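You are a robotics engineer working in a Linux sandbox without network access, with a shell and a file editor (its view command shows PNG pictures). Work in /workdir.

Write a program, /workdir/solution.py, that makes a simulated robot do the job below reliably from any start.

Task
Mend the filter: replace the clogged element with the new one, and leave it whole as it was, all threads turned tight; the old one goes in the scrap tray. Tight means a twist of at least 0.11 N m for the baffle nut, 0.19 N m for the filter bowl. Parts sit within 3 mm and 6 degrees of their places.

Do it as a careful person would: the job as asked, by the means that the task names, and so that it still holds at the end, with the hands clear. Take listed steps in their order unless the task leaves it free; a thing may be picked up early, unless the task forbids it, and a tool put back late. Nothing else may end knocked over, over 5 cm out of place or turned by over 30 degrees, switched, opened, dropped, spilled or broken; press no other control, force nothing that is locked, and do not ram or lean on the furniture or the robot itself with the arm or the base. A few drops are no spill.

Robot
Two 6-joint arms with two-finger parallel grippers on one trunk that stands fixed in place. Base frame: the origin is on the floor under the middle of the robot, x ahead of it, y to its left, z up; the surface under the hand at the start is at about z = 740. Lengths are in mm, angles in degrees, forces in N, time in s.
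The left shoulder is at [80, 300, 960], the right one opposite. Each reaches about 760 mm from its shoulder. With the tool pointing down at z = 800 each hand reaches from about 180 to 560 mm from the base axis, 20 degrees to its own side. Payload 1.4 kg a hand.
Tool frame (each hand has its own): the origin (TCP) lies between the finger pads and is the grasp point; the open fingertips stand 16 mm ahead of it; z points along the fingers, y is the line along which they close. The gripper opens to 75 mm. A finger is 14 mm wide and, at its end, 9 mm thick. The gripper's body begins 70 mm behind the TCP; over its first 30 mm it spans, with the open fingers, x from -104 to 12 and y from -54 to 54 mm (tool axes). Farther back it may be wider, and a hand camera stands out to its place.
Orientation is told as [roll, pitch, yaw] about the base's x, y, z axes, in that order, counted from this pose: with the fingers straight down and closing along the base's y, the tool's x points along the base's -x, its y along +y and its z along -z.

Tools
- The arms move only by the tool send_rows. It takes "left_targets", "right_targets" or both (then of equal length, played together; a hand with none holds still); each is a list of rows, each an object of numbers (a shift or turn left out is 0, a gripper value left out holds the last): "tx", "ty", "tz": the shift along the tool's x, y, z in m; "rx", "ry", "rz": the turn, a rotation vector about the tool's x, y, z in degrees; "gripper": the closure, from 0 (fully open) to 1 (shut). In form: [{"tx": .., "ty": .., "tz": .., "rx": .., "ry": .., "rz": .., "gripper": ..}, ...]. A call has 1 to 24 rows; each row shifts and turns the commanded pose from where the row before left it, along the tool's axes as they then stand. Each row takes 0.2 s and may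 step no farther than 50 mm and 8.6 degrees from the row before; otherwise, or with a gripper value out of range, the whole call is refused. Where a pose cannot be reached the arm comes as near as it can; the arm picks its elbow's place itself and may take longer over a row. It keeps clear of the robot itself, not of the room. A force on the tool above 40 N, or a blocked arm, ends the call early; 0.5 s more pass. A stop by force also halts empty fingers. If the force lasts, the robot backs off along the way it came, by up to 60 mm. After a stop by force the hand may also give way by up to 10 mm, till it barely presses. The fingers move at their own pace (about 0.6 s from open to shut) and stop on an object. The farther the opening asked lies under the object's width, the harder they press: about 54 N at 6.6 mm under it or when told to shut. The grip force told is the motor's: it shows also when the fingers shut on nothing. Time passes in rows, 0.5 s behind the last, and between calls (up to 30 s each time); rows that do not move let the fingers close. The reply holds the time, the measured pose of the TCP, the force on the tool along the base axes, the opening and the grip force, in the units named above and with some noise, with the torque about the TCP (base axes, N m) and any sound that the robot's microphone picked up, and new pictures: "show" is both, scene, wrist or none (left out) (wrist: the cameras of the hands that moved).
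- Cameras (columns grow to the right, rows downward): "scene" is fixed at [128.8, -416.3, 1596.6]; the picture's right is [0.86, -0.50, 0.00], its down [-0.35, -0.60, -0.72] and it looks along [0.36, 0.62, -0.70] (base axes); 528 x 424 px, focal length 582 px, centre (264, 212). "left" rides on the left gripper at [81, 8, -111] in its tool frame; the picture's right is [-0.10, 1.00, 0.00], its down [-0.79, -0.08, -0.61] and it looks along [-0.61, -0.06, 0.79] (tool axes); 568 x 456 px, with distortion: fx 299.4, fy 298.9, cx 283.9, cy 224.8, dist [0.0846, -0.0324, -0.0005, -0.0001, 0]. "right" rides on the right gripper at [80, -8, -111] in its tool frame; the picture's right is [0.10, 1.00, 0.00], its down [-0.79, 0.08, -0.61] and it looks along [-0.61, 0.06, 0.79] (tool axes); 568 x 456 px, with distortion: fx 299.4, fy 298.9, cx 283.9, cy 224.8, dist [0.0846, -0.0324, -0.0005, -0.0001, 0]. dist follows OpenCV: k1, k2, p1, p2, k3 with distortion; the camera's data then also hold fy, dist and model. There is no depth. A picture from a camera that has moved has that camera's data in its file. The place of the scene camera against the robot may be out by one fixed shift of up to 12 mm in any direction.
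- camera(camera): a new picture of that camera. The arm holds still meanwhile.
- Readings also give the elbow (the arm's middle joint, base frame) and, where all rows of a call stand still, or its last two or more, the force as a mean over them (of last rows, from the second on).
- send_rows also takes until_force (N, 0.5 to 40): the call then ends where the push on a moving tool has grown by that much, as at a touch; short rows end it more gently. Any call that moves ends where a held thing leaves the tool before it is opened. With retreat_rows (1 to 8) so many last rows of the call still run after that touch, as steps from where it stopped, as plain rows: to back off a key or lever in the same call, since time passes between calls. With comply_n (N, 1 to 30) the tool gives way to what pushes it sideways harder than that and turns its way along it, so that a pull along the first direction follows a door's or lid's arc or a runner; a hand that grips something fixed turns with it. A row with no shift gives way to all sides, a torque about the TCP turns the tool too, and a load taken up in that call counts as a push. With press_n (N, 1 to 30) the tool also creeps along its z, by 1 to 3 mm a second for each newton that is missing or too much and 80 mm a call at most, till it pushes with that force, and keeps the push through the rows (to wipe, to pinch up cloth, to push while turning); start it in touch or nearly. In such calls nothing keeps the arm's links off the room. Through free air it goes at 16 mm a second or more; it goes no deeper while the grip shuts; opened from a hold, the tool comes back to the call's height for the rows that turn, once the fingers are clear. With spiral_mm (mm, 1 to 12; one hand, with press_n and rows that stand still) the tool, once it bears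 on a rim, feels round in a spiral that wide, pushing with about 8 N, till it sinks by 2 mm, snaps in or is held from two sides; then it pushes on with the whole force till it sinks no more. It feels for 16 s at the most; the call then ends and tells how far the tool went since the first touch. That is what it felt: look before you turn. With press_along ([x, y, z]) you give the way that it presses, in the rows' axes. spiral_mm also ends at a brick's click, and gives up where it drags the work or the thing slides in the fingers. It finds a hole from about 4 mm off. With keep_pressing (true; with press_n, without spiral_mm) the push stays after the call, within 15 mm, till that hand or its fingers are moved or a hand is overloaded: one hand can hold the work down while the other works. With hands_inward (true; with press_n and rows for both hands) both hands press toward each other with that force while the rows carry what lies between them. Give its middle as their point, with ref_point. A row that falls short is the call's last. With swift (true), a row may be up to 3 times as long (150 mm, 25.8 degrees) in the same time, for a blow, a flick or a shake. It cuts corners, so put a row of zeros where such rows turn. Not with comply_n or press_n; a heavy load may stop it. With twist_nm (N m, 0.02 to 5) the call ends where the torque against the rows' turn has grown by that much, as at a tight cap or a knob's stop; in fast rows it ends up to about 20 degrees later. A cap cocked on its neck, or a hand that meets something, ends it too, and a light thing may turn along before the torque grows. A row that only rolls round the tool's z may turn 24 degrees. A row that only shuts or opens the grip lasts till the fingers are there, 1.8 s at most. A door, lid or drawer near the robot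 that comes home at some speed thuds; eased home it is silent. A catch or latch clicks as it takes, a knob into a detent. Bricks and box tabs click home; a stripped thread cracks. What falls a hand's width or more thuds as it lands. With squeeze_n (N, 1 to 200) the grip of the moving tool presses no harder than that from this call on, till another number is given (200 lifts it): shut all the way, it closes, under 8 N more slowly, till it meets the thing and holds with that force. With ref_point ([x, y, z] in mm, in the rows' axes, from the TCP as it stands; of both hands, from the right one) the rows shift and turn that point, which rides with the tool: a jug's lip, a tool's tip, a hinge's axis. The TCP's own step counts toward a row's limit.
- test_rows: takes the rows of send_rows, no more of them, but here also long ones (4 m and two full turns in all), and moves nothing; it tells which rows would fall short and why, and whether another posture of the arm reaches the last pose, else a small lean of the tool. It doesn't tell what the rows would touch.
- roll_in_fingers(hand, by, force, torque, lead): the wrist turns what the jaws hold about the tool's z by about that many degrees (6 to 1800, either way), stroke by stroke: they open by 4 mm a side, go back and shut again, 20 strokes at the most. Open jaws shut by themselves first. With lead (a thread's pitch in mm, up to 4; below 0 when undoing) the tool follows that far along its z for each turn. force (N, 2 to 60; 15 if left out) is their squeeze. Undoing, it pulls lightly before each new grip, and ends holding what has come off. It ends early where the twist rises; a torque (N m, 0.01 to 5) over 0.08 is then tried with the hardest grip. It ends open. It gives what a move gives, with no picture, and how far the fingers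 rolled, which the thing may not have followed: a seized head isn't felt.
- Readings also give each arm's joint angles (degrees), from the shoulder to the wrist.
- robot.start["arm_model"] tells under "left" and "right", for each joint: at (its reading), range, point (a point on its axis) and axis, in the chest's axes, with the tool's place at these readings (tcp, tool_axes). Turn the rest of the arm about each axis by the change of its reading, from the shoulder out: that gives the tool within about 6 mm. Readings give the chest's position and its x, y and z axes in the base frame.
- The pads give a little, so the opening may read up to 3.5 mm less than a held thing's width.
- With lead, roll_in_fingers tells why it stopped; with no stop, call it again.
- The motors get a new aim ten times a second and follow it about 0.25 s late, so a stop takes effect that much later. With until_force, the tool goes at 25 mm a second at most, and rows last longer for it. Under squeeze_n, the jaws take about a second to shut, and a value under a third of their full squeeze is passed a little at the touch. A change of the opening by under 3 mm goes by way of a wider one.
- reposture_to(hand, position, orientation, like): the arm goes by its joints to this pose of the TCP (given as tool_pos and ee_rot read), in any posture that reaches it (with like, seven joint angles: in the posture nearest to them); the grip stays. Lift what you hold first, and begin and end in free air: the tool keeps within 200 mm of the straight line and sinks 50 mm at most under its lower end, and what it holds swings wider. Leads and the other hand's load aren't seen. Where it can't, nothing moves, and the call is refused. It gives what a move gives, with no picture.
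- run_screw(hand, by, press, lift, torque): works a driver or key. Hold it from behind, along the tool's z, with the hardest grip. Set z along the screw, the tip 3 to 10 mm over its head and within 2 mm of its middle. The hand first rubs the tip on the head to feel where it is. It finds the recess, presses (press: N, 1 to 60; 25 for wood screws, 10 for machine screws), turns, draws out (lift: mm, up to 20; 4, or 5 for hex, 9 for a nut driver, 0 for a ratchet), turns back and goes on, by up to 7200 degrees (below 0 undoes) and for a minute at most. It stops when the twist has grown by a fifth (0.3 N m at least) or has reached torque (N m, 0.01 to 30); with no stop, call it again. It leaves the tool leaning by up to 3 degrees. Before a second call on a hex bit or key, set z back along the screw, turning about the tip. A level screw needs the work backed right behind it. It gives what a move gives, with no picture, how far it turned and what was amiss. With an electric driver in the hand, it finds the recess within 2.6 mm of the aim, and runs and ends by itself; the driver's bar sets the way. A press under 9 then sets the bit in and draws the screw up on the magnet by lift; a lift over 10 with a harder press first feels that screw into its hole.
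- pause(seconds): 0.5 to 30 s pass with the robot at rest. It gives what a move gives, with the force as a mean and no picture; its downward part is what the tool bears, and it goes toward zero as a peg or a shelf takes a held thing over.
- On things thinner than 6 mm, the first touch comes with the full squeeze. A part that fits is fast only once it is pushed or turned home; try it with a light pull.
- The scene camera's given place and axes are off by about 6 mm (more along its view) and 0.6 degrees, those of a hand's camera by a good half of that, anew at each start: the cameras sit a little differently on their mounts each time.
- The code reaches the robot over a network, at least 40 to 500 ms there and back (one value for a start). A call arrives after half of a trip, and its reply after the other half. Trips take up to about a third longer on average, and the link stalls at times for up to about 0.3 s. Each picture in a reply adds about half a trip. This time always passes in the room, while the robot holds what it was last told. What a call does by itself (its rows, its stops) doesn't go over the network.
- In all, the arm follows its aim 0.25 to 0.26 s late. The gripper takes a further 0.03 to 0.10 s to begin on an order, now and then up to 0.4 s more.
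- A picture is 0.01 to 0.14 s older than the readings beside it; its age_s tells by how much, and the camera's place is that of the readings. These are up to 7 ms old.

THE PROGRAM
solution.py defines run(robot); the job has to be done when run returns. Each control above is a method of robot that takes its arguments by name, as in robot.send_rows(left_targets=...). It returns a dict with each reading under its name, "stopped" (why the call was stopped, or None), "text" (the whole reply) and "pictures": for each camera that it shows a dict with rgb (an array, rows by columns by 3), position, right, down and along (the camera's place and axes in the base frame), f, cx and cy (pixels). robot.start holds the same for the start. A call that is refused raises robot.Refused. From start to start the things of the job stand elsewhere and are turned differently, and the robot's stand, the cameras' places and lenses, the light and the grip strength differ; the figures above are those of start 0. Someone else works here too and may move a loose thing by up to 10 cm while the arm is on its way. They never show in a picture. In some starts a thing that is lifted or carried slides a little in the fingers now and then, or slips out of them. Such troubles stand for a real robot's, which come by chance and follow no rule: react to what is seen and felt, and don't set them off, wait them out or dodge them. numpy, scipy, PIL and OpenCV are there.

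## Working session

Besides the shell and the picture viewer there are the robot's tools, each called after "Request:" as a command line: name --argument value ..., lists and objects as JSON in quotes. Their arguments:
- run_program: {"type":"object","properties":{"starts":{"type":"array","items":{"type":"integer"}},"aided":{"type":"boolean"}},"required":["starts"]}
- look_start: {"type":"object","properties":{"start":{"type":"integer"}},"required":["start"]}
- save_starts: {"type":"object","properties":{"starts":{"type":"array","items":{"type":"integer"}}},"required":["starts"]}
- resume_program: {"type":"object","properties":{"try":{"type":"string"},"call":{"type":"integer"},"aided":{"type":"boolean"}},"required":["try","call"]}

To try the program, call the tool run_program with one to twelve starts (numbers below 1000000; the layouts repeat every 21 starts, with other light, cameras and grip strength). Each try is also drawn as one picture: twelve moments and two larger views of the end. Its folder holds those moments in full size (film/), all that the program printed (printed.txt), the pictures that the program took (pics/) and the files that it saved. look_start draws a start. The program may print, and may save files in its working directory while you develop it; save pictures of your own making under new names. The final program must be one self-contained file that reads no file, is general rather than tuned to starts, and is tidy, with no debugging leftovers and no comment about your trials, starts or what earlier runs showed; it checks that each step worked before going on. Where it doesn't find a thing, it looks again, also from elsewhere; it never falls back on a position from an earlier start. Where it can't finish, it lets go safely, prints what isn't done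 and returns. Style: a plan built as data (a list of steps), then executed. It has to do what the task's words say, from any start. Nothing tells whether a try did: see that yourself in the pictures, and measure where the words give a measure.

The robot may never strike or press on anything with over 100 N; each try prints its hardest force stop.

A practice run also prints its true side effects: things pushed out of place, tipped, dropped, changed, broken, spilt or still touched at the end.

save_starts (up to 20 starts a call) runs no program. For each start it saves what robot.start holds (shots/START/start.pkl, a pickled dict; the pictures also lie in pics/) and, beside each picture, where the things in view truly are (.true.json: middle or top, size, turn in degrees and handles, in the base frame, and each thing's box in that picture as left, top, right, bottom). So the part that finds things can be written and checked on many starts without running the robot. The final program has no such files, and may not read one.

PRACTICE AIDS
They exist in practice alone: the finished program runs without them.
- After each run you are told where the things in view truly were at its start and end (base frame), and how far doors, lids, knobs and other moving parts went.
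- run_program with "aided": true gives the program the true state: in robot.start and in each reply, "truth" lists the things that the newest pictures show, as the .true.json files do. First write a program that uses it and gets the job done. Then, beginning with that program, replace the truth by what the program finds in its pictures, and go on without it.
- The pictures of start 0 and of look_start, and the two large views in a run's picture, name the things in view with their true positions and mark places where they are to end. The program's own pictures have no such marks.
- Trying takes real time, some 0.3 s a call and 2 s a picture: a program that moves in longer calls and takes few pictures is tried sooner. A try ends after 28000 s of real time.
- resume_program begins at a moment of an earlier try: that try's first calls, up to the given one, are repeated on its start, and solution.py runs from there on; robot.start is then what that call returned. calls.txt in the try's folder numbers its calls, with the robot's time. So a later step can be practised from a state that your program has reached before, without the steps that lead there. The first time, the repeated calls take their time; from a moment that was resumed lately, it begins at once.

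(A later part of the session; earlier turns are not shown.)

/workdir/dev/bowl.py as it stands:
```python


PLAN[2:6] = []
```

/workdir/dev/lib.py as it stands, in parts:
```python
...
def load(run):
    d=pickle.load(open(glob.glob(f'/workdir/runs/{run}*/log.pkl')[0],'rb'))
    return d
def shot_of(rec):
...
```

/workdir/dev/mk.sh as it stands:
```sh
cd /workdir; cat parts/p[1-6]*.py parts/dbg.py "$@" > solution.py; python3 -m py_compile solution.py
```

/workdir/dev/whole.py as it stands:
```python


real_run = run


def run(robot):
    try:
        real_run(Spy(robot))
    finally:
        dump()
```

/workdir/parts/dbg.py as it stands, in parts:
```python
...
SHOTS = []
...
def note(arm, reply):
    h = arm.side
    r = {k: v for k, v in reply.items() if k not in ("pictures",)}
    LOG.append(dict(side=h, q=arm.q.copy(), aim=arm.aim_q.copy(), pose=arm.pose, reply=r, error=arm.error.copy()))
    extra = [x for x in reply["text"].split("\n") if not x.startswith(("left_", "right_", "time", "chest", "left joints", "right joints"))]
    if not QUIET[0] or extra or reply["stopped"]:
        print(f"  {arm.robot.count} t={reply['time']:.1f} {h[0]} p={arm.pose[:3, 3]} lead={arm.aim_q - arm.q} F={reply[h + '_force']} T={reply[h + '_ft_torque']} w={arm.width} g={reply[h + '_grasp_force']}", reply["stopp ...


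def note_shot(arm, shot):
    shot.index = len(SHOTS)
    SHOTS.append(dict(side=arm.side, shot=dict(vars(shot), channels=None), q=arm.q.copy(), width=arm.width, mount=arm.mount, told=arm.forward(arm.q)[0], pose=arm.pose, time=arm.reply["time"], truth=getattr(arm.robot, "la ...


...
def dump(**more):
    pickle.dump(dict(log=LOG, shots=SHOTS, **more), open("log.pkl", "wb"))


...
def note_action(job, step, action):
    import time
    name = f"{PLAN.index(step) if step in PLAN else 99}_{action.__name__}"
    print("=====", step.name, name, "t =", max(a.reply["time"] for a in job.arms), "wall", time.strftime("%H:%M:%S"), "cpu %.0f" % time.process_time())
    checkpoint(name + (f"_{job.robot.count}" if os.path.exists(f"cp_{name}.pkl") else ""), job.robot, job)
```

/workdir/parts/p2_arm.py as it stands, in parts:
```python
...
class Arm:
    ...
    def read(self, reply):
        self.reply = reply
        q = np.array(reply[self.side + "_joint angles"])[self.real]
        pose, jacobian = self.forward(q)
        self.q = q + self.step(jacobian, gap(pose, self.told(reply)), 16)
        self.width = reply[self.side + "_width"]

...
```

```bash
cd /workdir && python3 - <<'E'
s=open('parts/dbg.py').read()
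s=s.replace('''    SHOTS.append(dict(side=arm.side, shot=dict(vars(shot), channels=None),''','''    with open("shots.bin", "ab") as f:
        pickle.dump((cv2.imencode(".png", shot.rgb)[1], cv2.imencode(".png", shot.hidden)[1]), f)
    SHOTS.append(dict(side=arm.side, shot=dict(vars(shot), channels=None, rgb=None, hidden=None),''')
s=s.replace('''    r = {k: v for k, v in reply.items() if k not in ("pictures",)}''','''    r = {k: v for k, v in reply.items() if k not in ("pictures", "arm_model")}''')
s=s.replace('''cpu %.0f" % time.process_time())''','''cpu %.0f" % time.process_time(), "MB", __import__("resource").getrusage(0).ru_maxrss // 1024)''')
open('parts/dbg.py','w').write(s)
s=open('dev/lib.py').read()
s=s.replace('''    d=pickle.load(open(glob.glob(f'/workdir/runs/{run}*/log.pkl')[0],'rb'))
''','''    p=glob.glob(f'/workdir/runs/{run}/log.pkl') or glob.glob(f'/workdir/runs/{run}*/log.pkl')
    d=pickle.load(open(p[0],'rb'))
    b=p[0].replace('log.pkl','shots.bin')
    if os.path.exists(b):
        f=open(b,'rb')
        for r in d['shots']:
            a,h=pickle.load(f);r['shot']['rgb']=cv2.imdecode(a,-1);r['shot']['hidden']=cv2.imdecode(h,-1)
''')
open('dev/lib.py','w').write(s)
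E
sh dev/mk.sh dev/bowl.py dev/whole.py
```

```text
(no output)
```

Request:
run_program --starts '[0,1,5,7,10,14]' --aided true

```text
start 0: the program ran to its end; ended at 139 s after 87 calls; force stops 0; side effects: none; picture: runs/025_start0/film.png
truly, at the start (base frame, mm): element middle [517.0, 20.0, 756.0], turned -23.0 degrees; baffle nut middle [498.0, 120.0, 842.0], turned -90.0 degrees; filter bowl middle [498.0, 120.0, 844.0], turned -90.0 degrees; clogged element middle [498.0, 120.0, 820.0], turned -90.0 degrees; scrap tray top [528.0, 320.0, 744.0], turned -90.0 degrees; scrap tray middle [528.0, 320.0, 757.0], turned -90.0 degrees; feed cylinder middle [498.0, -533.0, 754.0], turned -90.0 degrees; leaflet middle [718.0, 111.0, 873.0], turned -91.0 degrees; light sensor middle [652.0, -555.0, 761.0], turned -90.0 degrees; pusher middle [588.0, -597.0, 752.0], turned -90.0 degrees
truly, at the end (base frame, mm): element middle [517.0, 20.0, 756.0], turned -23.0 degrees; baffle nut middle [498.0, 120.0, 842.0], turned -90.0 degrees; filter bowl middle [498.0, 120.0, 844.0], turned -90.0 degrees; clogged element middle [498.0, 120.0, 820.0], turned -90.0 degrees; scrap tray top [528.0, 320.0, 744.0], turned -90.0 degrees; scrap tray middle [528.0, 320.0, 757.0], turned -90.0 degrees; feed cylinder middle [498.0, -533.0, 754.0], turned -90.0 degrees
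ad=[-0.39 -1.87 -0.45  0.03 -0.9  -0.46] F=[-0.2, -0.6, -0.9] T=[0.01, -0.04, 0.02] w=75.1 g=0.0  
===== unscrew the bowl 1_take_off t = 113.7 wall 10:33:11 cpu 14 MB 208
CHECKPOINT 1_take_off_72 call 72
  73 t=117.3 l p=[457.84 133.26 919.62] lead=[ 0.31 -1.14  0.82 -1.    0.84  0.8 ] F=[2.5, 0.1, 0.8] T=[0.03, 0.02, -0.04] w=75.1 g=0.2  
  74 t=118.3 l p=[457.98 133.6  919.2 ] lead=[ 0.05 -0.07  0.02 -0.01  0.03  0.07] F=[1.2, -0.2, 0.4] T=[-0.02, -0.03, -0.02] w=75.1 g=0.1  
  fit#22 locate x=[ 0.24 -0.58 -0.15 -0.03 -0.05 -0.09] share=0.98 n=53 merit=0.94
  fit#22 near x=[ 0.63 -0.16 -0.77 -0.24 -0.3   0.  ] share=0.93 n=52 merit=0.86
  76 t=120.9 l p=[479.92 123.56 877.47] lead=[ 0.28  1.29 -0.85 -0.52  0.78  0.45] F=[-1.3, 1.2, -0.1] T=[-0.01, 0.05, -0.04] w=75.1 g=0.0  
  fit#23 locate x=[0.18 0.58 0.04 0.04 0.03 0.04] share=1.00 n=54 merit=0.95
  fit#23 near x=[ 0.38  0.03 -0.15 -0.07 -0.84 -0.  ] share=0.93 n=52 merit=0.83
  78 t=123.5 l p=[490.83 119.47 841.32] lead=[ 0.32  0.86 -1.42 -0.3   0.75  0.02] F=[-2.3, 0.3, -0.5] T=[-0.01, 0.02, -0.02] w=75.1 g=0.1  
  fit#24 locate x=[-0.23  0.08  0.17  0.01 -0.02  0.04] share=1.00 n=63 merit=0.94
  80 t=127.0 l p=[494.16 119.51 846.08] lead=[-0.32  1.43 -1.36  0.92 -0.72 -0.83] F=[-2.8, -0.2, 0.7] T=[0.03, -0.02, 0.02] w=75.1 g=0.0  
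  81 t=128.0 l p=[493.73 119.17 846.53] lead=[-0.05  0.07 -0.01 -0.1   0.02  0.12] F=[-0.8, 0.5, -0.3] T=[0.04, -0.05, 0.01] w=75.1 g=0.0  
  fit#25 locate x=[-0.67 -0.   -1.13  0.07  0.23 -0.09] share=1.00 n=11 merit=0.90
  fit#25 locate x=[-0.67 -0.   -1.13  0.07  0.23 -0.09] share=1.00 n=11 merit=0.90
Trouble at 'unscrew the bowl': the filter isn't where it was.
===== let go safely 99_recover t = 128.0 wall 10:33:33 cpu 16 MB 208
CHECKPOINT 99_recover call 82
  84 t=131.4 l p=[493.73 118.91 846.54] lead=[-0.03 -0.01  0.01  0.01 -0.01 -0.01] F=[-0.9, 0.1, 0.4] T=[-0.01, 0.01, 0.02] w=75.1 g=0.0  
  85 t=132.6 l p=[493.73 118.91 846.54] lead=[-0.03 -0.01  0.01  0.01 -0.01 -0.01] F=[-0.2, 0.0, 0.1] T=[-0.03, 0.03, 0.03] w=75.1 g=0.1  
  86 t=134.9 l p=[492.75 155.09 914.14] lead=[-0.32 -2.29 -0.37  0.5  -0.8  -0.5 ] F=[-0.3, 0.1, -1.7] T=[-0.02, 0.0, 0.04] w=75.1 g=0.1  
===== let go safely 99_finish t = 134.9 wall 10:33:41 cpu 16 MB 208
CHECKPOINT 99_finish call 86
  87 t=139.1 l p=[291.62 320.5  982.21] lead=[ 0.22 -0.42  0.72  0.43  0.81  0.97] F=[1.4, 0.2, -0.1] T=[-0.01, -0.01, -0.01] w=75.1 g=0.0  
Not done: unscrew the bowl; screw the bowl on; take the hands away.

start 1: the program ran to its end; ended at 396 s after 166 calls; force stops 0; side effects: none; picture: runs/025_start1/film.png
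truly, at the start (base frame, mm): element middle [461.0, 63.0, 756.0], turned -168.0 degrees; baffle nut middle [437.0, -55.0, 842.0], turned -135.0 degrees; filter bowl middle [437.0, -55.0, 844.0], turned -135.0 degrees; clogged element middle [437.0, -55.0, 820.0], turned -135.0 degrees; scrap tray top [600.0, 65.0, 744.0], turned -135.0 degrees; leaflet middle [625.0, -158.0, 873.0], turned -133.0 degrees; scrap tray middle [600.0, 65.0, 757.0], turned -135.0 degrees
truly, at the end (base frame, mm): element middle [461.0, 63.0, 756.0], turned -168.0 degrees; baffle nut middle [437.0, -55.0, 842.0], turned -135.0 degrees; filter bowl middle [437.0, -55.0, 844.0], turned -119.0 degrees; clogged element middle [437.0, -55.0, 820.0], turned -135.0 degrees; scrap tray top [600.0, 65.0, 744.0], turned -135.0 degrees; leaflet middle [625.0, -158.0, 873.0], turned -133.0 degrees
.2, -0.08, 0.09] w=46.1 g=25.9  
  153 t=372.6 l p=[432.67 -57.47 845.15] lead=[-0.   -1.74  1.12 -0.43 -0.47 -1.33] F=[2.9, -1.3, -0.3] T=[-0.13, 0.1, 0.08] w=45.9 g=25.4  
  154 t=374.6 l p=[432.31 -57.42 844.02] lead=[-0.16  0.72 -0.8   1.18 -0.65 -1.66] F=[0.4, 0.7, -1.9] T=[-0.14, 0.29, 0.04] w=45.9 g=24.7  
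  155 t=376.5 l p=[433.93 -56.06 843.76] lead=[-0.03  0.72 -0.87  1.38 -0.71 -2.17] F=[-1.2, 0.8, -2.0] T=[-0.2, 0.13, 0.25] w=45.9 g=24.7  
  156 t=378.1 l p=[433.98 -56.19 843.81] lead=[-0.08  0.98 -1.41  2.04 -0.9  -2.71] F=[-0.7, 0.1, -1.6] T=[0.02, 0.33, 0.33] w=45.9 g=24.7  
  157 t=379.6 l p=[433.94 -56.42 843.87] lead=[-0.19  0.8  -0.99  1.61 -1.11 -2.89] F=[-2.2, 0.9, -1.3] T=[-0.08, 0.24, 0.35] w=45.8 g=24.4  
  158 t=381.1 l p=[434.2  -56.08 843.85] lead=[-0.18  0.93 -1.24  1.9  -1.25 -3.34] F=[-0.7, -0.4, -1.9] T=[-0.03, 0.29, 0.35] w=45.8 g=24.7  
  159 t=382.7 l p=[434.59 -55.9  843.87] lead=[-0.15  0.85 -1.05  1.7  -1.15 -3.11] F=[-0.7, 0.2, -1.0] T=[-0.01, 0.27, 0.41] w=45.8 g=24.6  
  160 t=384.2 l p=[435.16 -54.8  843.89] lead=[-0.25  0.97 -1.16  1.78 -1.92 -3.9 ] F=[-3.3, -0.3, -1.5] T=[0.04, -0.09, 0.69] w=45.8 g=24.4  
===== screw the bowl on 2_leave_seated t = 384.2 wall 10:41:41 cpu 23 MB 207
CHECKPOINT 2_leave_seated call 160
  161 t=385.1 l p=[434.94 -55.14 844.14] lead=[-0.05  0.02  0.01  0.   -0.03 -0.12] F=[-0.5, -0.9, -1.3] T=[0.03, -0.16, 0.22] w=45.8 g=24.4  
  162 t=386.5 l p=[434.73 -55.46 844.02] lead=[-0.1   0.    0.02  0.03 -0.09 -0.2 ] F=[0.5, 0.8, 0.0] T=[0.03, 0.02, -0.02] w=74.8 g=0.0  
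  163 t=388.8 l p=[430.44 -54.42 844.49] lead=[ 0.35 -1.78  1.24 -1.46  0.85  0.82] F=[1.9, -2.2, -0.6] T=[0.0, 0.02, -0.03] w=74.8 g=0.0  
  164 t=390.4 l p=[424.57 -48.34 855.56] lead=[ 0.03 -1.47  0.65  0.66 -0.02 -0.03] F=[1.5, -1.5, -0.6] T=[-0.03, -0.01, 0.02] w=74.8 g=0.1  
  fit#36 locate x=[-0.78  1.66 -0.13 -0.73 -0.32  0.07] share=1.00 n=59 merit=0.90
  fit#36 near x=[ 1.7  -0.45 -0.47 -0.45 -1.28  0.  ] share=0.91 n=48 merit=0.84
    seated [ 0.83 -1.55 57.53]
  TRUTH baffle nut [437.0, -55.0, 842.0] y-135.0 t0 [836.0, 849.0] | filter bowl [437.0, -55.0, 844.0] y-119.0 t0 [798.0, 890.0] | clogged element [437.0, -55.0, 820.0] y-135.0 t0 [804.0, 836.0] |
===== take the hands away 3_finish t = 390.4 wall 10:41:52 cpu 24 MB 207
CHECKPOINT 3_finish call 165
  166 t=395.5 l p=[289.53 319.41 980.  ] lead=[-0.43 -0.18 -0.79  0.6  -0.74 -0.89] F=[0.5, -0.8, -0.9] T=[0.04, -0.02, 0.02] w=74.8 g=0.0  
The filter is mended.

start 5: the program ran to its end; ended at 134 s after 89 calls; force stops 0; side effects: none; picture: runs/025_start5/film.png
truly, at the start (base frame, mm): element middle [533.0, -249.0, 756.0], turned -97.0 degrees; baffle nut middle [498.0, 20.0, 842.0], turned -90.0 degrees; filter bowl middle [498.0, 20.0, 844.0], turned -90.0 degrees; clogged element middle [498.0, 20.0, 820.0], turned -90.0 degrees; scrap tray top [528.0, 220.0, 744.0], turned -90.0 degrees; scrap tray middle [528.0, 220.0, 757.0], turned -90.0 degrees; feed cylinder middle [498.0, -633.0, 754.0], turned -90.0 degrees; light sensor middle [652.0, -590.0, 761.0], turned -90.0 degrees; light sensor middle [652.0, -655.0, 761.0], turned -90.0 degrees
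truly, at the end (base frame, mm): element middle [533.0, -249.0, 756.0], turned -97.0 degrees; baffle nut middle [498.0, 20.0, 842.0], turned -90.0 degrees; filter bowl middle [498.0, 20.0, 844.0], turned -90.0 degrees; clogged element middle [498.0, 20.0, 820.0], turned -90.0 degrees; scrap tray top [528.0, 220.0, 744.0], turned -90.0 degrees; scrap tray middle [528.0, 220.0, 757.0], turned -90.0 degrees
 921.8 ] lead=[-0.17  0.99  0.1   0.3  -0.89 -0.3 ] F=[-1.6, 1.3, -0.4] T=[0.03, -0.01, 0.01] w=75.2 g=0.1  
===== unscrew the bowl 1_take_off t = 110.7 wall 10:33:30 cpu 14 MB 209
CHECKPOINT 1_take_off_74 call 74
  75 t=114.2 l p=[474.04  38.28 916.79] lead=[ 0.32 -1.34  0.5  -0.32  0.48  0.4 ] F=[2.1, -0.7, 1.0] T=[-0.02, 0.02, -0.01] w=75.2 g=0.0  
  76 t=115.0 l p=[474.11  38.7  916.28] lead=[ 0.06 -0.06 -0.   -0.03  0.06  0.02] F=[-0.3, 0.1, 0.1] T=[-0.02, 0.03, 0.0] w=75.2 g=0.1  
  fit#22 locate x=[-0.5  -1.11 -1.08 -0.05 -0.02 -0.09] share=0.96 n=49 merit=0.91
  fit#22 near x=[ 2.3  -0.38 -2.25 -0.37 -1.07  0.  ] share=0.95 n=53 merit=0.87
  78 t=117.5 l p=[489.42  27.82 874.84] lead=[ 0.31  1.57 -1.69 -0.67  0.62  0.59] F=[-2.4, 1.3, 0.0] T=[0.01, 0.01, -0.02] w=75.2 g=0.0  
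  fit#23 locate x=[ 0.51  0.75  0.71  0.04 -0.07 -0.02] share=1.00 n=54 merit=0.87
  fit#23 near x=[ 2.33 -0.55 -1.94 -0.32 -1.4   0.  ] share=0.95 n=53 merit=0.84
  80 t=119.5 l p=[502.52  19.89 844.54] lead=[ 0.39  1.37 -1.43 -0.84  0.19  0.7 ] F=[-1.5, 1.7, 0.2] T=[0.01, 0.02, -0.03] w=75.2 g=0.1  
  fit#24 locate x=[0.59 0.87 0.2  0.08 0.   0.14] share=1.00 n=54 merit=0.84
  82 t=122.9 l p=[506.88  18.29 847.69] lead=[-0.33  1.73 -1.55  1.05 -0.88 -0.9 ] F=[-3.9, 0.6, -0.3] T=[0.06, -0.02, 0.01] w=75.2 g=0.1  
  83 t=123.7 l p=[506.83  17.74 848.24] lead=[-0.08 -0.05  0.23 -0.18 -0.07  0.1 ] F=[-0.2, 0.3, 0.2] T=[0.01, 0.0, 0.0] w=75.2 g=0.1  
  fit#25 locate x=[-3.02 -2.53  3.14 -1.    1.03  0.17] share=1.00 n=20 merit=0.93
  fit#25 locate x=[-3.02 -2.53  3.14 -1.    1.03  0.17] share=1.00 n=20 merit=0.93
Trouble at 'unscrew the bowl': the filter isn't where it was.
===== let go safely 99_recover t = 123.7 wall 10:33:50 cpu 15 MB 209
CHECKPOINT 99_recover call 84
  86 t=126.8 l p=[506.54  17.47 848.28] lead=[-0.02  0.   -0.   -0.    0.   -0.01] F=[-0.3, 1.0, 0.0] T=[0.02, 0.03, 0.01] w=75.2 g=0.1  
  87 t=127.8 l p=[506.54  17.47 848.28] lead=[-0.02  0.   -0.   -0.    0.   -0.01] F=[-1.2, -0.4, 0.3] T=[0.01, -0.04, -0.02] w=75.2 g=0.1  
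  88 t=130.0 l p=[510.84  52.54 913.64] lead=[-0.31  0.83 -1.47  1.17 -0.73 -0.3 ] F=[-3.2, 1.2, -0.8] T=[0.0, -0.01, 0.01] w=75.2 g=0.1  
===== let go safely 99_finish t = 130.0 wall 10:33:57 cpu 16 MB 209
CHECKPOINT 99_finish call 88
  89 t=134.3 l p=[292.74 319.65 981.87] lead=[-0.17 -0.49  0.67  0.72  0.54  0.43] F=[1.2, 0.5, 1.0] T=[0.01, -0.01, -0.04] w=75.2 g=0.0  
Not done: unscrew the bowl; screw the bowl on; take the hands away.

start 7: the program ran to its end; ended at 190 s after 99 calls; force stops 0; side effects: none; picture: runs/025_start7/film.png
truly, at the start (base frame, mm): element middle [448.0, -176.0, 756.0], turned -10.0 degrees; baffle nut middle [498.0, 70.0, 842.0], turned -90.0 degrees; filter bowl middle [498.0, 70.0, 844.0], turned -90.0 degrees; clogged element middle [498.0, 70.0, 820.0], turned -90.0 degrees; scrap tray top [528.0, 270.0, 744.0], turned -90.0 degrees; scrap tray middle [528.0, 270.0, 757.0], turned -90.0 degrees; feed cylinder middle [498.0, -583.0, 754.0], turned -90.0 degrees; light sensor middle [652.0, -605.0, 761.0], turned -90.0 degrees; pusher middle [588.0, -647.0, 752.0], turned -90.0 degrees
truly, at the end (base frame, mm): element middle [448.0, -176.0, 756.0], turned -10.0 degrees; baffle nut middle [498.0, 70.0, 842.0], turned -90.0 degrees; filter bowl middle [498.0, 70.0, 847.0], turned 69.0 degrees; clogged element middle [498.0, 70.0, 820.0], turned -90.0 degrees; scrap tray top [528.0, 270.0, 744.0], turned -90.0 degrees; scrap tray middle [528.0, 270.0, 757.0], turned -90.0 degrees; feed cylinder middle [498.0, -583.0, 754.0], turned -90.0 degrees
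ad=[-0.29 -1.67 -0.96  0.56 -0.4  -0.53] F=[0.3, 0.8, 0.1] T=[0.05, -0.03, 0.03] w=75.0 g=0.1  
===== unscrew the bowl 1_take_off t = 164.5 wall 10:34:56 cpu 16 MB 208
CHECKPOINT 1_take_off_84 call 84
  85 t=168.1 l p=[456.84  88.05 918.08] lead=[ 0.26 -1.13  0.49 -0.64  0.29  0.59] F=[2.2, -0.5, -0.2] T=[0.01, 0.0, -0.03] w=75.0 g=0.0  
  86 t=169.1 l p=[456.91  88.49 917.86] lead=[ 0.08 -0.03  0.01 -0.04  0.06 -0.01] F=[0.3, -0.4, 0.7] T=[0.01, -0.03, -0.02] w=75.0 g=0.1  
  fit#23 locate x=[-0.65 -0.74 -0.1  -0.02  0.08 -0.04] share=1.00 n=53 merit=0.95
  fit#23 near x=[ 0.71  0.04  3.14 -0.2  -1.51  0.  ] share=0.96 n=54 merit=0.93
  88 t=171.7 l p=[475.3   76.98 877.38] lead=[ 0.28  1.1  -1.08 -0.87  0.08  0.66] F=[-2.8, 1.7, 0.3] T=[-0.02, 0.03, -0.05] w=75.0 g=0.0  
  fit#24 locate x=[ 0.02  1.    0.28  0.1  -0.02  0.06] share=1.00 n=54 merit=0.93
  fit#24 near x=[ 1.18 -0.04 -0.2  -0.19 -1.81  0.  ] share=0.96 n=54 merit=0.88
  90 t=174.2 l p=[487.63  71.27 847.23] lead=[ 0.35  1.39 -1.56 -0.66  0.01  0.75] F=[-2.6, 1.2, 0.2] T=[0.06, 0.01, -0.01] w=75.0 g=0.0  
  fit#25 locate x=[ 0.54  0.21 -0.12 -0.07  0.02 -0.03] share=1.00 n=55 merit=0.92
  92 t=177.8 l p=[490.62  68.52 849.93] lead=[-0.44  1.48 -1.26  0.72 -0.59 -0.98] F=[-4.0, 0.0, 0.2] T=[0.0, -0.02, -0.01] w=75.0 g=0.1  
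  93 t=178.8 l p=[490.44  67.9  850.34] lead=[-0.07  0.05  0.   -0.01  0.03  0.1 ] F=[0.5, 0.1, -1.1] T=[-0.02, -0.03, -0.01] w=75.0 g=0.1  
  fit#26 locate x=[-0.69 -0.08 -1.32  0.16  0.15 -0.16] share=1.00 n=21 merit=0.97
  fit#26 locate x=[-0.69 -0.08 -1.32  0.16  0.15 -0.16] share=1.00 n=21 merit=0.97
Trouble at 'unscrew the bowl': the filter isn't where it was.
===== let go safely 99_recover t = 178.8 wall 10:35:20 cpu 17 MB 208
CHECKPOINT 99_recover call 94
  96 t=182.3 l p=[490.55  67.93 850.28] lead=[-0.02 -0.    0.    0.    0.   -0.01] F=[0.0, -0.9, 0.1] T=[0.0, 0.0, 0.0] w=75.0 g=0.2  
  97 t=183.4 l p=[490.55  67.93 850.28] lead=[-0.02 -0.    0.    0.    0.   -0.01] F=[-0.5, -0.5, 0.4] T=[-0.05, -0.02, -0.03] w=75.0 g=0.0  
  98 t=185.9 l p=[492.77 102.96 916.41] lead=[-0.2  -2.22  0.09 -0.04 -0.69 -0.36] F=[1.4, -1.1, -0.8] T=[0.02, -0.02, 0.02] w=75.0 g=0.1  
===== let go safely 99_finish t = 185.9 wall 10:35:27 cpu 17 MB 208
CHECKPOINT 99_finish call 98
  99 t=190.1 l p=[292.22 319.27 981.89] lead=[-0.33 -0.52  0.73  0.53  0.42  0.63] F=[1.3, -0.4, 0.4] T=[-0.01, -0.01, -0.02] w=75.0 g=0.1  
Not done: unscrew the bowl; screw the bowl on; take the hands away.

start 10: the program ran to its end; ended at 107 s after 67 calls; force stops 0; side effects: none; picture: runs/025_start10/film.png
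truly, at the start (base frame, mm): element middle [509.0, -205.0, 756.0], turned 103.0 degrees; baffle nut middle [437.0, -55.0, 842.0], turned -135.0 degrees; filter bowl middle [437.0, -55.0, 844.0], turned -135.0 degrees; clogged element middle [437.0, -55.0, 820.0], turned -135.0 degrees; scrap tray top [600.0, 65.0, 744.0], turned -135.0 degrees; leaflet middle [646.0, -319.0, 873.0], turned -129.0 degrees; scrap tray middle [600.0, 65.0, 757.0], turned -135.0 degrees
truly, at the end (base frame, mm): element middle [509.0, -205.0, 756.0], turned 103.0 degrees; baffle nut middle [437.0, -55.0, 842.0], turned -135.0 degrees; filter bowl middle [437.0, -55.0, 844.0], turned -135.0 degrees; clogged element middle [437.0, -55.0, 820.0], turned -135.0 degrees; scrap tray top [600.0, 65.0, 744.0], turned -135.0 degrees; scrap tray middle [600.0, 65.0, 757.0], turned -135.0 degrees; leaflet middle [646.0, -319.0, 873.0], turned -129.0 degrees; light sensor middle [115.0, -595.0, 761.0], turned -135.0 degrees; feed cylinder middle [-24.0, -517.0, 754.0], turned -135.0 degrees
0. 0. 0. 0.] F=[0.3, 0.2, 0.6] T=[0.0, 0.0, -0.01] w=75.2 g=0.0  
Trouble at 'unscrew the bowl': a pose is out of the left arm's reach.
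  48 t=84.0 l p=[437.69 -76.22 848.58] lead=[0. 0. 0. 0. 0. 0.] F=[-0.5, -0.6, 0.1] T=[-0.02, -0.01, -0.04] w=75.2 g=0.1  
  49 t=85.1 l p=[437.69 -76.22 848.58] lead=[0. 0. 0. 0. 0. 0.] F=[0.7, 0.6, 0.9] T=[0.03, -0.02, 0.01] w=75.2 g=0.0  
Trouble at 'unscrew the bowl': a pose is out of the left arm's reach.
  51 t=87.7 l p=[437.69 -76.22 848.58] lead=[0. 0. 0. 0. 0. 0.] F=[0.0, 0.5, -0.4] T=[0.05, 0.0, -0.01] w=75.2 g=0.1  
  52 t=88.7 l p=[437.69 -76.22 848.58] lead=[0. 0. 0. 0. 0. 0.] F=[0.7, 0.0, 0.8] T=[0.02, -0.01, -0.03] w=75.2 g=0.1  
Trouble at 'unscrew the bowl': a pose is out of the left arm's reach.
===== let go safely 99_recover t = 88.7 wall 10:32:34 cpu 17 MB 211
CHECKPOINT 99_recover call 52
  54 t=91.3 l p=[437.69 -76.22 848.58] lead=[0. 0. 0. 0. 0. 0.] F=[-0.8, -0.3, 1.2] T=[-0.01, -0.01, 0.01] w=75.2 g=0.1  
  55 t=92.3 l p=[437.75 -76.2  848.58] lead=[ 0.01 -0.    0.    0.   -0.    0.  ] F=[-0.7, 0.1, 0.7] T=[0.02, -0.02, 0.0] w=75.2 g=0.1  
Trouble at 'let go safely': a pose is out of the left arm's reach.
  57 t=94.9 l p=[437.75 -76.2  848.66] lead=[0. 0. 0. 0. 0. 0.] F=[-1.2, 0.3, -0.1] T=[0.01, 0.0, 0.02] w=75.2 g=0.0  
  58 t=95.9 l p=[437.79 -76.24 848.53] lead=[ 0.   -0.03  0.03 -0.    0.    0.  ] F=[0.5, -0.5, -0.1] T=[-0.02, 0.02, 0.02] w=75.2 g=0.0  
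Trouble at 'let go safely': a pose is out of the left arm's reach.
  60 t=98.5 l p=[437.79 -76.24 848.53] lead=[0. 0. 0. 0. 0. 0.] F=[-0.8, -1.0, -0.3] T=[-0.01, 0.03, -0.04] w=75.2 g=0.1  
  61 t=99.6 l p=[437.79 -76.24 848.53] lead=[0. 0. 0. 0. 0. 0.] F=[-1.5, 1.0, 0.1] T=[0.03, -0.03, -0.03] w=75.2 g=0.0  
Trouble at 'let go safely': a pose is out of the left arm's reach.
  63 t=102.1 l p=[437.79 -76.24 848.53] lead=[0. 0. 0. 0. 0. 0.] F=[0.1, 0.8, 0.1] T=[0.01, 0.0, 0.01] w=75.2 g=0.0  
  64 t=103.2 l p=[437.79 -76.24 848.53] lead=[0. 0. 0. 0. 0. 0.] F=[-0.8, 0.0, 0.9] T=[0.01, 0.01, 0.0] w=75.2 g=0.0  
Trouble at 'let go safely': a pose is out of the left arm's reach.
  66 t=105.7 l p=[437.79 -76.24 848.53] lead=[0. 0. 0. 0. 0. 0.] F=[-1.1, -0.9, 0.7] T=[0.01, 0.0, -0.01] w=75.2 g=0.0  
  67 t=106.8 l p=[437.79 -76.24 848.53] lead=[0. 0. 0. 0. 0. 0.] F=[0.0, -0.9, 0.1] T=[-0.01, -0.01, -0.02] w=75.2 g=0.0  
Trouble at 'let go safely': a pose is out of the left arm's reach.
Not done: unscrew the bowl; screw the bowl on; take the hands away.

start 14: the program ran to its end; ended at 417 s after 190 calls; force stops 0; side effects: none; picture: runs/025_start14/film.png
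truly, at the start (base frame, mm): baffle nut middle [498.0, 20.0, 842.0], turned -90.0 degrees; filter bowl middle [498.0, 20.0, 844.0], turned -90.0 degrees; clogged element middle [498.0, 20.0, 820.0], turned -90.0 degrees; scrap tray top [528.0, 220.0, 744.0], turned -90.0 degrees; scrap tray middle [528.0, 220.0, 757.0], turned -90.0 degrees; light sensor middle [652.0, -590.0, 761.0], turned -90.0 degrees; leaflet middle [767.0, 35.0, 873.0], turned -94.0 degrees
truly, at the end (base frame, mm): element middle [535.0, -184.0, 756.0], turned 24.0 degrees; baffle nut middle [498.0, 20.0, 842.0], turned -90.0 degrees; filter bowl middle [498.0, 20.0, 844.0], turned -56.0 degrees; clogged element middle [498.0, 20.0, 820.0], turned -90.0 degrees; scrap tray top [528.0, 220.0, 744.0], turned -90.0 degrees; scrap tray middle [528.0, 220.0, 757.0], turned -90.0 degrees; feed cylinder middle [498.0, -633.0, 754.0], turned -90.0 degrees
0.8] T=[0.04, 0.19, 0.08] w=46.5 g=23.8  
  177 t=395.2 l p=[502.2   14.92 847.14] lead=[-0.29  1.17 -0.93  1.19 -0.89 -1.76] F=[-0.2, 0.8, -0.4] T=[0.0, 0.19, 0.14] w=46.5 g=24.0  
  178 t=396.9 l p=[502.38  14.81 846.99] lead=[-0.34  1.28 -1.22  1.59 -0.91 -1.93] F=[-1.9, 0.6, -0.9] T=[-0.11, -0.01, 0.26] w=46.5 g=24.2  
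  179 t=398.4 l p=[502.29  15.16 846.92] lead=[-0.33  1.42 -1.51  1.86 -0.95 -2.19] F=[-1.4, -0.5, -1.5] T=[0.05, 0.13, 0.28] w=46.5 g=24.2  
  180 t=399.9 l p=[502.47  15.09 846.95] lead=[-0.4   1.25 -1.13  1.51 -1.24 -2.63] F=[-1.0, -0.2, 0.7] T=[0.01, 0.06, 0.36] w=46.5 g=24.1  
  181 t=401.4 l p=[502.53  15.24 846.93] lead=[-0.4   1.42 -1.48  1.88 -1.21 -2.71] F=[-1.4, 0.3, -0.2] T=[0.02, 0.15, 0.37] w=46.5 g=24.1  
  182 t=402.9 l p=[502.55  15.23 846.76] lead=[-0.43  1.25 -1.14  1.54 -1.25 -2.79] F=[-3.1, 0.0, 0.0] T=[0.06, 0.16, 0.37] w=46.4 g=23.7  
  183 t=404.9 l p=[502.41  16.14 846.5 ] lead=[-0.48  1.04 -0.67  0.84 -1.49 -2.49] F=[-3.3, 0.0, -0.6] T=[0.05, -0.17, 0.4] w=46.0 g=25.0  
  184 t=406.4 l p=[502.46  17.28 846.58] lead=[-0.59  1.41 -1.29  1.46 -2.42 -3.94] F=[-3.6, -0.9, -0.4] T=[0.22, -0.25, 0.76] w=45.9 g=24.5  
===== screw the bowl on 2_leave_seated t = 406.4 wall 10:42:39 cpu 25 MB 207
CHECKPOINT 2_leave_seated call 184
  185 t=407.3 l p=[502.3   16.8  846.93] lead=[-0.05  0.03  0.02  0.01 -0.04 -0.18] F=[0.5, -1.6, 1.6] T=[0.21, -0.24, 0.27] w=45.9 g=24.4  
  186 t=408.6 l p=[502.33  16.87 847.01] lead=[-0.06  0.04  0.02  0.01 -0.11 -0.28] F=[0.5, -0.3, -0.1] T=[0.01, 0.03, 0.01] w=74.9 g=0.1  
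  187 t=410.7 l p=[499.59  18.24 843.  ] lead=[ 0.36 -1.55  0.38 -0.49  0.93  0.8 ] F=[1.9, -0.5, -0.8] T=[0.01, 0.02, -0.01] w=74.9 g=0.1  
  188 t=412.2 l p=[492.49  23.03 852.84] lead=[ 0.04 -1.29 -0.03  1.44  0.04 -0.11] F=[0.6, -1.1, 0.2] T=[-0.02, -0.01, -0.03] w=74.9 g=0.1  
  fit#46 locate x=[-1.51  2.4  -1.26 -0.14  0.06 -0.3 ] share=1.00 n=60 merit=0.94
  fit#46 near x=[ 0.35 -0.01 -0.22 -0.1  -0.57 -0.  ] share=0.98 n=48 merit=0.87
    seated [ 0.27 -0.22 57.78]
  TRUTH baffle nut [498.0, 20.0, 842.0] y-90.0 t0 [836.0, 849.0] | filter bowl [498.0, 20.0, 844.0] y-56.0 t0 [798.0, 890.0] | clogged element [498.0, 20.0, 820.0] y-90.0 t0 [804.0, 836.0] |
===== take the hands away 3_finish t = 412.2 wall 10:42:51 cpu 25 MB 207
CHECKPOINT 3_finish call 189
  190 t=417.1 l p=[290.48 320.22 980.22] lead=[-0.13  0.09 -0.12  1.04 -0.47 -0.48] F=[0.3, -0.2, 0.3] T=[0.02, -0.01, -0.01] w=74.9 g=0.0  
The filter is mended.
```

```bash
cd /workdir && grep -v CHECKPOINT runs/025_start10/printed.txt | cut -c1-200 | head -90
```

```text
===== survey the bench 0_get_ready t = 0.0 wall 10:30:32 cpu 1 MB 98
  1 t=0.9 l p=[397.87 305.27 884.49] lead=[ 0.03  0.   -0.02  0.06 -0.01  0.01] F=[-0.7, -0.2, 0.1] T=[0.01, -0.05, -0.01] w=75.2 g=0.1  
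  2 t=2.8 l p=[368.57 305.52 953.95] lead=[ 0.05 -1.46 -0.71  0.67  0.   -0.04] F=[0.1, -0.3, -1.1] T=[0.01, -0.03, 0.0] w=75.2 g=0.1  
  3 t=4.9 l p=[290.69 319.87 982.51] lead=[-0.26 -0.54  0.91 -0.62 -0.5  -0.43] F=[1.1, -0.1, 0.9] T=[0.01, 0.02, -0.01] w=75.2 g=0.2  
  fit#0 fingers x=[3.6  0.87 1.08 0.07 0.18 0.11] share=0.90 n=70 merit=0.81
  5 t=6.1 r p=[ 397.23 -304.62  883.82] lead=[ 0.03 -0.    0.    0.   -0.01  0.01] F=[0.8, -0.4, 0.1] T=[-0.02, -0.01, -0.01] w=75.0 g=0.0  
  6 t=8.0 r p=[ 366.   -304.72  953.17] lead=[ 0.02 -1.01 -1.32  0.86 -0.01 -0.05] F=[-0.5, 0.8, -1.3] T=[0.01, -0.06, 0.02] w=75.0 g=0.1  
  7 t=10.1 r p=[ 289.52 -318.81  981.6 ] lead=[-0.45 -0.22  0.45 -0.45 -0.51 -0.71] F=[-0.6, 0.6, 1.1] T=[-0.03, 0.0, 0.0] w=75.0 g=0.2  
  fit#1 fingers x=[-1.8  -3.14 -2.33  0.12  0.12  0.05] share=0.99 n=77 merit=0.91
===== survey the bench 0_find_filter t = 10.1 wall 10:30:44 cpu 2 MB 104
  9 t=13.4 l p=[361.32 147.84 987.97] lead=[ 0.55  0.55 -0.77  0.47 -0.12 -0.37] F=[-1.1, 0.7, -1.0] T=[0.02, 0.01, 0.01] w=75.2 g=0.1  
  fit#2 near x=[-0.36  4.02  0.04 -0.33  0.36  0.  ] share=1.00 n=22 merit=0.90
  11 t=17.0 l p=[376.83  -0.02 991.12] lead=[ 0.24  1.05 -0.85  0.41 -0.15 -0.54] F=[-1.9, 1.8, -1.3] T=[0.01, -0.06, 0.04] w=75.2 g=0.1  
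  fit#3 near x=[-2.83 -4.54  0.27 -2.26  1.08 -0.  ] share=0.95 n=53 merit=0.82
  fit#3 near x=[ 0.37  0.    3.56  2.39 -2.48  0.02] share=0.56 n=59 merit=0.49
  fit#3 near x=[ 0.39 -0.05  3.49  1.9  -2.87 -0.  ] share=0.50 n=54 merit=0.47
  fit#3 near x=[-0.35 -0.25  4.38  1.19 -3.12 17.44] share=0.60 n=64 merit=0.49
  fit#3 near x=[-0.32  0.02  5.44  1.36 -3.49  7.97] share=0.61 n=65 merit=0.53
  fit#3 near x=[-0.12  0.01  4.24  0.63 -3.39 -1.68] share=0.61 n=65 merit=0.54
  fit#3 near x=[-0.37 -0.33  4.64 -0.23 -3.45  3.31] share=0.53 n=73 merit=0.47
  fit#3 near x=[ 0.19 -0.36  3.64 -0.92 -3.36 -1.61] share=0.51 n=70 merit=0.45
  fit#3 near x=[-1.35 -0.49  7.7  -2.42 -3.31 19.54] share=0.99 n=140 merit=0.87
  fit#3 near x=[-1.44 -0.24  7.75 -2.69 -3.09  9.57] share=0.99 n=140 merit=0.90
  fit#3 near x=[-1.4   0.02  7.64 -2.93 -2.82 -0.41] share=0.99 n=140 merit=0.91
  fit#3 near x=[ -1.38   0.26   7.64  -3.17  -2.56 -10.39] share=0.99 n=140 merit=0.90
  fit#3 near x=[ -1.33   0.51   7.68  -3.4   -2.28 -20.36] share=0.99 n=140 merit=0.86
  fit#3 near x=[-0.12  0.02  2.47 -3.    0.01 -1.71] share=0.51 n=70 merit=0.46
  fit#3 near x=[ 0.53  0.    4.04 -3.39  0.54  4.24] share=0.60 n=64 merit=0.53
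  fit#3 near x=[-0.11 -0.32  4.98 -3.73  1.16 -0.72] share=0.58 n=62 merit=0.52
  fit#3 near x=[-0.25 -0.27  5.58 -3.79  1.61 -6.48] share=0.56 n=59 merit=0.52
  fit#3 near x=[-0.31  0.    3.66 -2.43  2.45 -0.09] share=0.55 n=58 merit=0.50
===== survey the bench 0_map_bench t = 17.0 wall 10:30:56 cpu 4 MB 188
  13 t=21.1 l p=[417.5  110.52 987.08] lead=[ 0.1  -1.24  0.7  -0.66  0.22 -0.18] F=[2.6, -0.7, 0.5] T=[-0.01, 0.02, 0.02] w=75.2 g=0.1  
  fit#4 locate x=[-10.63 -16.21  -3.94   3.17   1.39  -0.55] share=0.97 n=130 merit=0.88
    tray? (592.3286743164062, 53.64851379394531) (138.54299926757812, 105.54457092285156) 49.08561706542969 455
  15 t=25.4 l p=[314.43  41.7  989.71] lead=[ 0.31 -0.68  0.5  -0.91 -0.37 -0.33] F=[0.6, -0.6, 0.1] T=[0.03, 0.02, 0.03] w=75.2 g=0.1  
  fit#5 locate x=[ 5.56 -1.63  0.1  -0.02 -1.57  0.41] share=0.99 n=133 merit=0.85
    tray? (595.441162109375, 54.26470947265625) (138.2931671142578, 107.92289733886719) 49.398704528808594 539
  fit#5 near x=[-0.55  4.22  0.04 -1.17 -0.77 -0.  ] share=0.81 n=52 merit=0.65
  17 t=30.6 l p=[287.35 318.19 977.65] lead=[-0.73  0.9  -0.27  0.37 -0.95 -1.03] F=[-0.5, -0.2, -0.8] T=[0.02, 0.0, -0.01] w=75.2 g=0.0  
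  18 t=33.1 r p=[ 221.85 -212.84  992.85] lead=[0.06 0.17 0.55 0.3  0.38 0.35] F=[0.9, -0.8, -0.2] T=[0.0, -0.03, 0.03] w=75.0 g=0.0  
  fit#6 locate x=[ 13.43 -36.66  -2.01  -2.77   1.67   5.76] share=0.93 n=98 merit=0.70
    tray? (592.2510986328125, 47.72625732421875) (130.83485412597656, 109.309326171875) 47.72631072998047 196
  20 t=37.2 r p=[ 286.16 -319.71  975.79] lead=[-0.28  0.13 -0.9  -0.8   0.28  0.54] F=[-1.6, 1.0, -0.9] T=[0.02, 0.04, 0.01] w=75.0 g=0.2  
  21 t=40.1 l p=[363.29 144.81 989.16] lead=[ 0.15  0.12 -0.03  0.45 -0.27 -0.42] F=[-0.6, -0.3, -0.6] T=[0.02, -0.01, 0.04] w=75.2 g=0.0  
  fit#7 locate x=[-4.81 -2.66 -1.84 -0.1   0.72 -0.35] share=1.00 n=108 merit=0.92
  23 t=44.3 l p=[376.28  -4.07 992.62] lead=[-0.18  0.69  0.03  0.21  0.29 -0.61] F=[-2.0, 1.3, -0.5] T=[-0.06, 0.0, 0.0] w=75.2 g=0.1  
  fit#8 locate x=[ 8.22  1.96  2.91  0.21 -0.18  0.63] share=0.99 n=134 merit=0.88
  fit#8 near x=[ 1.82  2.03  1.38 -0.98 -0.69 -0.  ] share=0.81 n=52 merit=0.71
  25 t=49.5 l p=[348.99 278.5  989.98] lead=[-0.13 -0.56  0.39 -0.58 -0.72 -0.58] F=[0.7, -0.8, -0.7] T=[0.02, 0.04, 0.01] w=75.2 g=0.1  
  fit#9 locate x=[-9.55 -6.01 -2.72 -0.34  0.83 -1.27] share=1.00 n=75 merit=0.85
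  27 t=53.2 l p=[289.09 319.01 982.23] lead=[-0.61 -0.34  0.71 -0.82 -0.93 -0.82] F=[0.5, 0.3, -0.2] T=[0.04, 0.01, 0.01] w=75.2 g=0.0  
  28 t=55.5 r p=[ 349.07 -256.7   985.69] lead=[ 0.34  0.68 -1.4   0.22  0.44  0.43] F=[-0.4, -1.1, -1.5] T=[0.01, -0.04, 0.02] w=75.0 g=0.0  
  fit#10 locate x=[-1.58  1.26 -0.93  1.57 -0.43  1.05] share=0.99 n=108 merit=0.91
  fit#10 near x=[-4.44  1.54  2.25  0.81 -0.02 -0.  ] share=0.88 n=56 merit=0.65
===== survey the bench 0_choose_worker t = 55.5 wall 10:31:50 cpu 15 MB 211
===== unscrew the bowl 1_take_off t = 55.5 wall 10:31:50 cpu 15 MB 211
  30 t=59.5 r p=[ 290.56 -320.12  982.11] lead=[-0.07 -0.14  0.51  0.41  0.23 -0.48] F=[-0.3, 1.8, 0.8] T=[-0.03, 0.0, -0.06] w=75.0 g=0.1  
  31 t=64.0 l p=[408.37 -47.44 921.65] lead=[ 0.11  0.72 -0.51 -0.73 -0.58 -0.6 ] F=[-1.4, 1.6, -0.3] T=[-0.03, -0.01, 0.05] w=75.2 g=0.1  
  32 t=64.9 l p=[408.86 -47.05 922.13] lead=[ 0.04  0.01  0.09 -0.08 -0.12 -0.02] F=[-0.2, -0.4, 0.4] T=[-0.01, 0.02, 0.05] w=75.2 g=0.1  
  fit#11 locate x=[ 9.81  2.67  1.09  0.51 -1.18  0.75] share=1.00 n=44 merit=0.89
  fit#11 near x=[ 0.02 -0.11  0.63  0.22 -1.23 -0.  ] share=0.96 n=54 merit=0.91
  34 t=67.5 l p=[424.83 -61.65 876.66] lead=[ 0.41  1.35 -1.06 -1.09 -0.74  0.57] F=[-2.1, 1.4, 0.2] T=[0.04, -0.01, -0.02] w=75.2 g=0.1  
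  fit#12 locate x=[2.53 0.39 0.14 0.15 0.18 0.33] share=1.00 n=49 merit=0.93
  fit#12 near x=[ 0.18 -0.07 -0.16  0.04 -1.33 -0.  ] share=0.95 n=53 merit=0.86
  36 t=69.7 l p=[436.1  -72.68 846.84] lead=[ 0.41  1.15 -0.6  -1.42 -0.74  0.12] F=[-1.3, 1.6, -0.1] T=[0.06, 0.01, 0.02] w=75.2 g=0.1  
  fit#13 locate x=[ 0.87 -0.2  -0.72  0.24  0.32  0.06] share=1.00 n=46 merit=0.95
  38 t=72.9 l p=[438.12 -75.69 847.85] lead=[-0.42  1.65 -1.46  1.13 -0.92 -0.87] F=[-3.3, 2.1, 0.3] T=[0.02, 0.01, -0.03] w=75.2 g=0.1  
  39 t=73.8 l p=[437.64 -75.96 848.29] lead=[-0.06 -0.    0.11 -0.18 -0.    0.13] F=[-1.9, 0.9, 0.0] T=[0.01, 0.0, 0.01] w=75.2 g=0.1  
  fit#14 locate x=[-5.2  -2.95 -0.94 -0.61  1.97 -0.28] share=1.00 n=19 merit=0.93
  fit#14 locate x=[-5.19 -2.94 -0.94 -0.61  1.97 -0.28] share=1.00 n=19 merit=0.93
Trouble at 'unscrew the bowl': the filter isn't where it was.
  42 t=76.8 l p=[437.69 -76.22 848.58] lead=[-0.03 -0.03  0.07 -0.02  0.   -0.02] F=[0.2, 0.3, 1.6] T=[0.0, -0.02, -0.02] w=75.2 g=0.0  
  43 t=77.9 l p=[437.69 -76.22 848.58] lead=[-0.03 -0.03  0.07 -0.02  0.   -0.02] F=[0.0, 0.5, -0.1] T=[-0.02, 0.0, 0.01] w=75.2 g=0.0  
Trouble at 'unscrew the bowl': a pose is out of the left arm's reach.
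  45 t=80.4 l p=[437.69 -76.22 848.58] lead=[0. 0. 0. 0. 0. 0.] F=[-0.5, -0.3, 0.1] T=[0.01, 0.02, -0.01] w=75.2 g=0.0  
  46 t=81.5 l p=[437.69 -76.22 848.58] lead=[0. 0. 0. 0. 0. 0.] F=[0.3, 0.2, 0.6] T=[0.0, 0.0, -0.01] w=75.2 g=0.0  
Trouble at 'unscrew the bowl': a pose is out of the left arm's reach.
  48 t=84.0 l p=[437.69 -76.22 848.58] lead=[0. 0. 0. 0. 0. 0.] F=[-0.5, -0.6, 0.1] T=[-0.02, -0.01, -0.04] w=75.2 g=0.1  
  49 t=85.1 l p=[437.69 -76.22 848.58] lead=[0. 0. 0. 0. 0. 0.] F=[0.7, 0.6, 0.9] T=[0.03, -0.02, 0.01] w=75.2 g=0.0  
Trouble at 'unscrew the bowl': a pose is out of the left arm's reach.
  51 t=87.7 l p=[437.69 -76.22 848.58] lead=[0. 0. 0. 0. 0. 0.] F=[0.0, 0.5, -0.4] T=[0.05, 0.0, -0.01] w=75.2 g=0.1  
  52 t=88.7 l p=[437.69 -76.22 848.58] lead=[0. 0. 0. 0. 0. 0.] F=[0.7, 0.0, 0.8] T=[0.02, -0.01, -0.03] w=75.2 g=0.1  
Trouble at 'unscrew the bowl': a pose is out of the left arm's reach.
===== let go safely 99_recover t = 88.7 wall 10:32:34 cpu 17 MB 211
  54 t=91.3 l p=[437.69 -76.22 848.58] lead=[0. 0. 0. 0. 0. 0.] F=[-0.8, -0.3, 1.2] T=[-0.01, -0.01, 0.01] w=75.2 g=0.1  
  55 t=92.3 l p=[437.75 -76.2  848.58] lead=[ 0.01 -0.    0.    0.   -0.    0.  ] F=[-0.7, 0.1, 0.7] T=[0.02, -0.02, 0.0] w=75.2 g=0.1  
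Trouble at 'let go safely': a pose is out of the left arm's reach.
  57 t=94.9 l p=[437.75 -76.2  848.66] lead=[0. 0. 0. 0. 0. 0.] F=[-1.2, 0.3, -0.1] T=[0.01, 0.0, 0.02] w=75.2 g=0.0  
  58 t=95.9 l p=[437.79 -76.24 848.53] lead=[ 0.   -0.03  0.03 -0.    0.    0.  ] F=[0.5, -0.5, -0.1] T=[-0.02, 0.02, 0.02] w=75.2 g=0.0  
```

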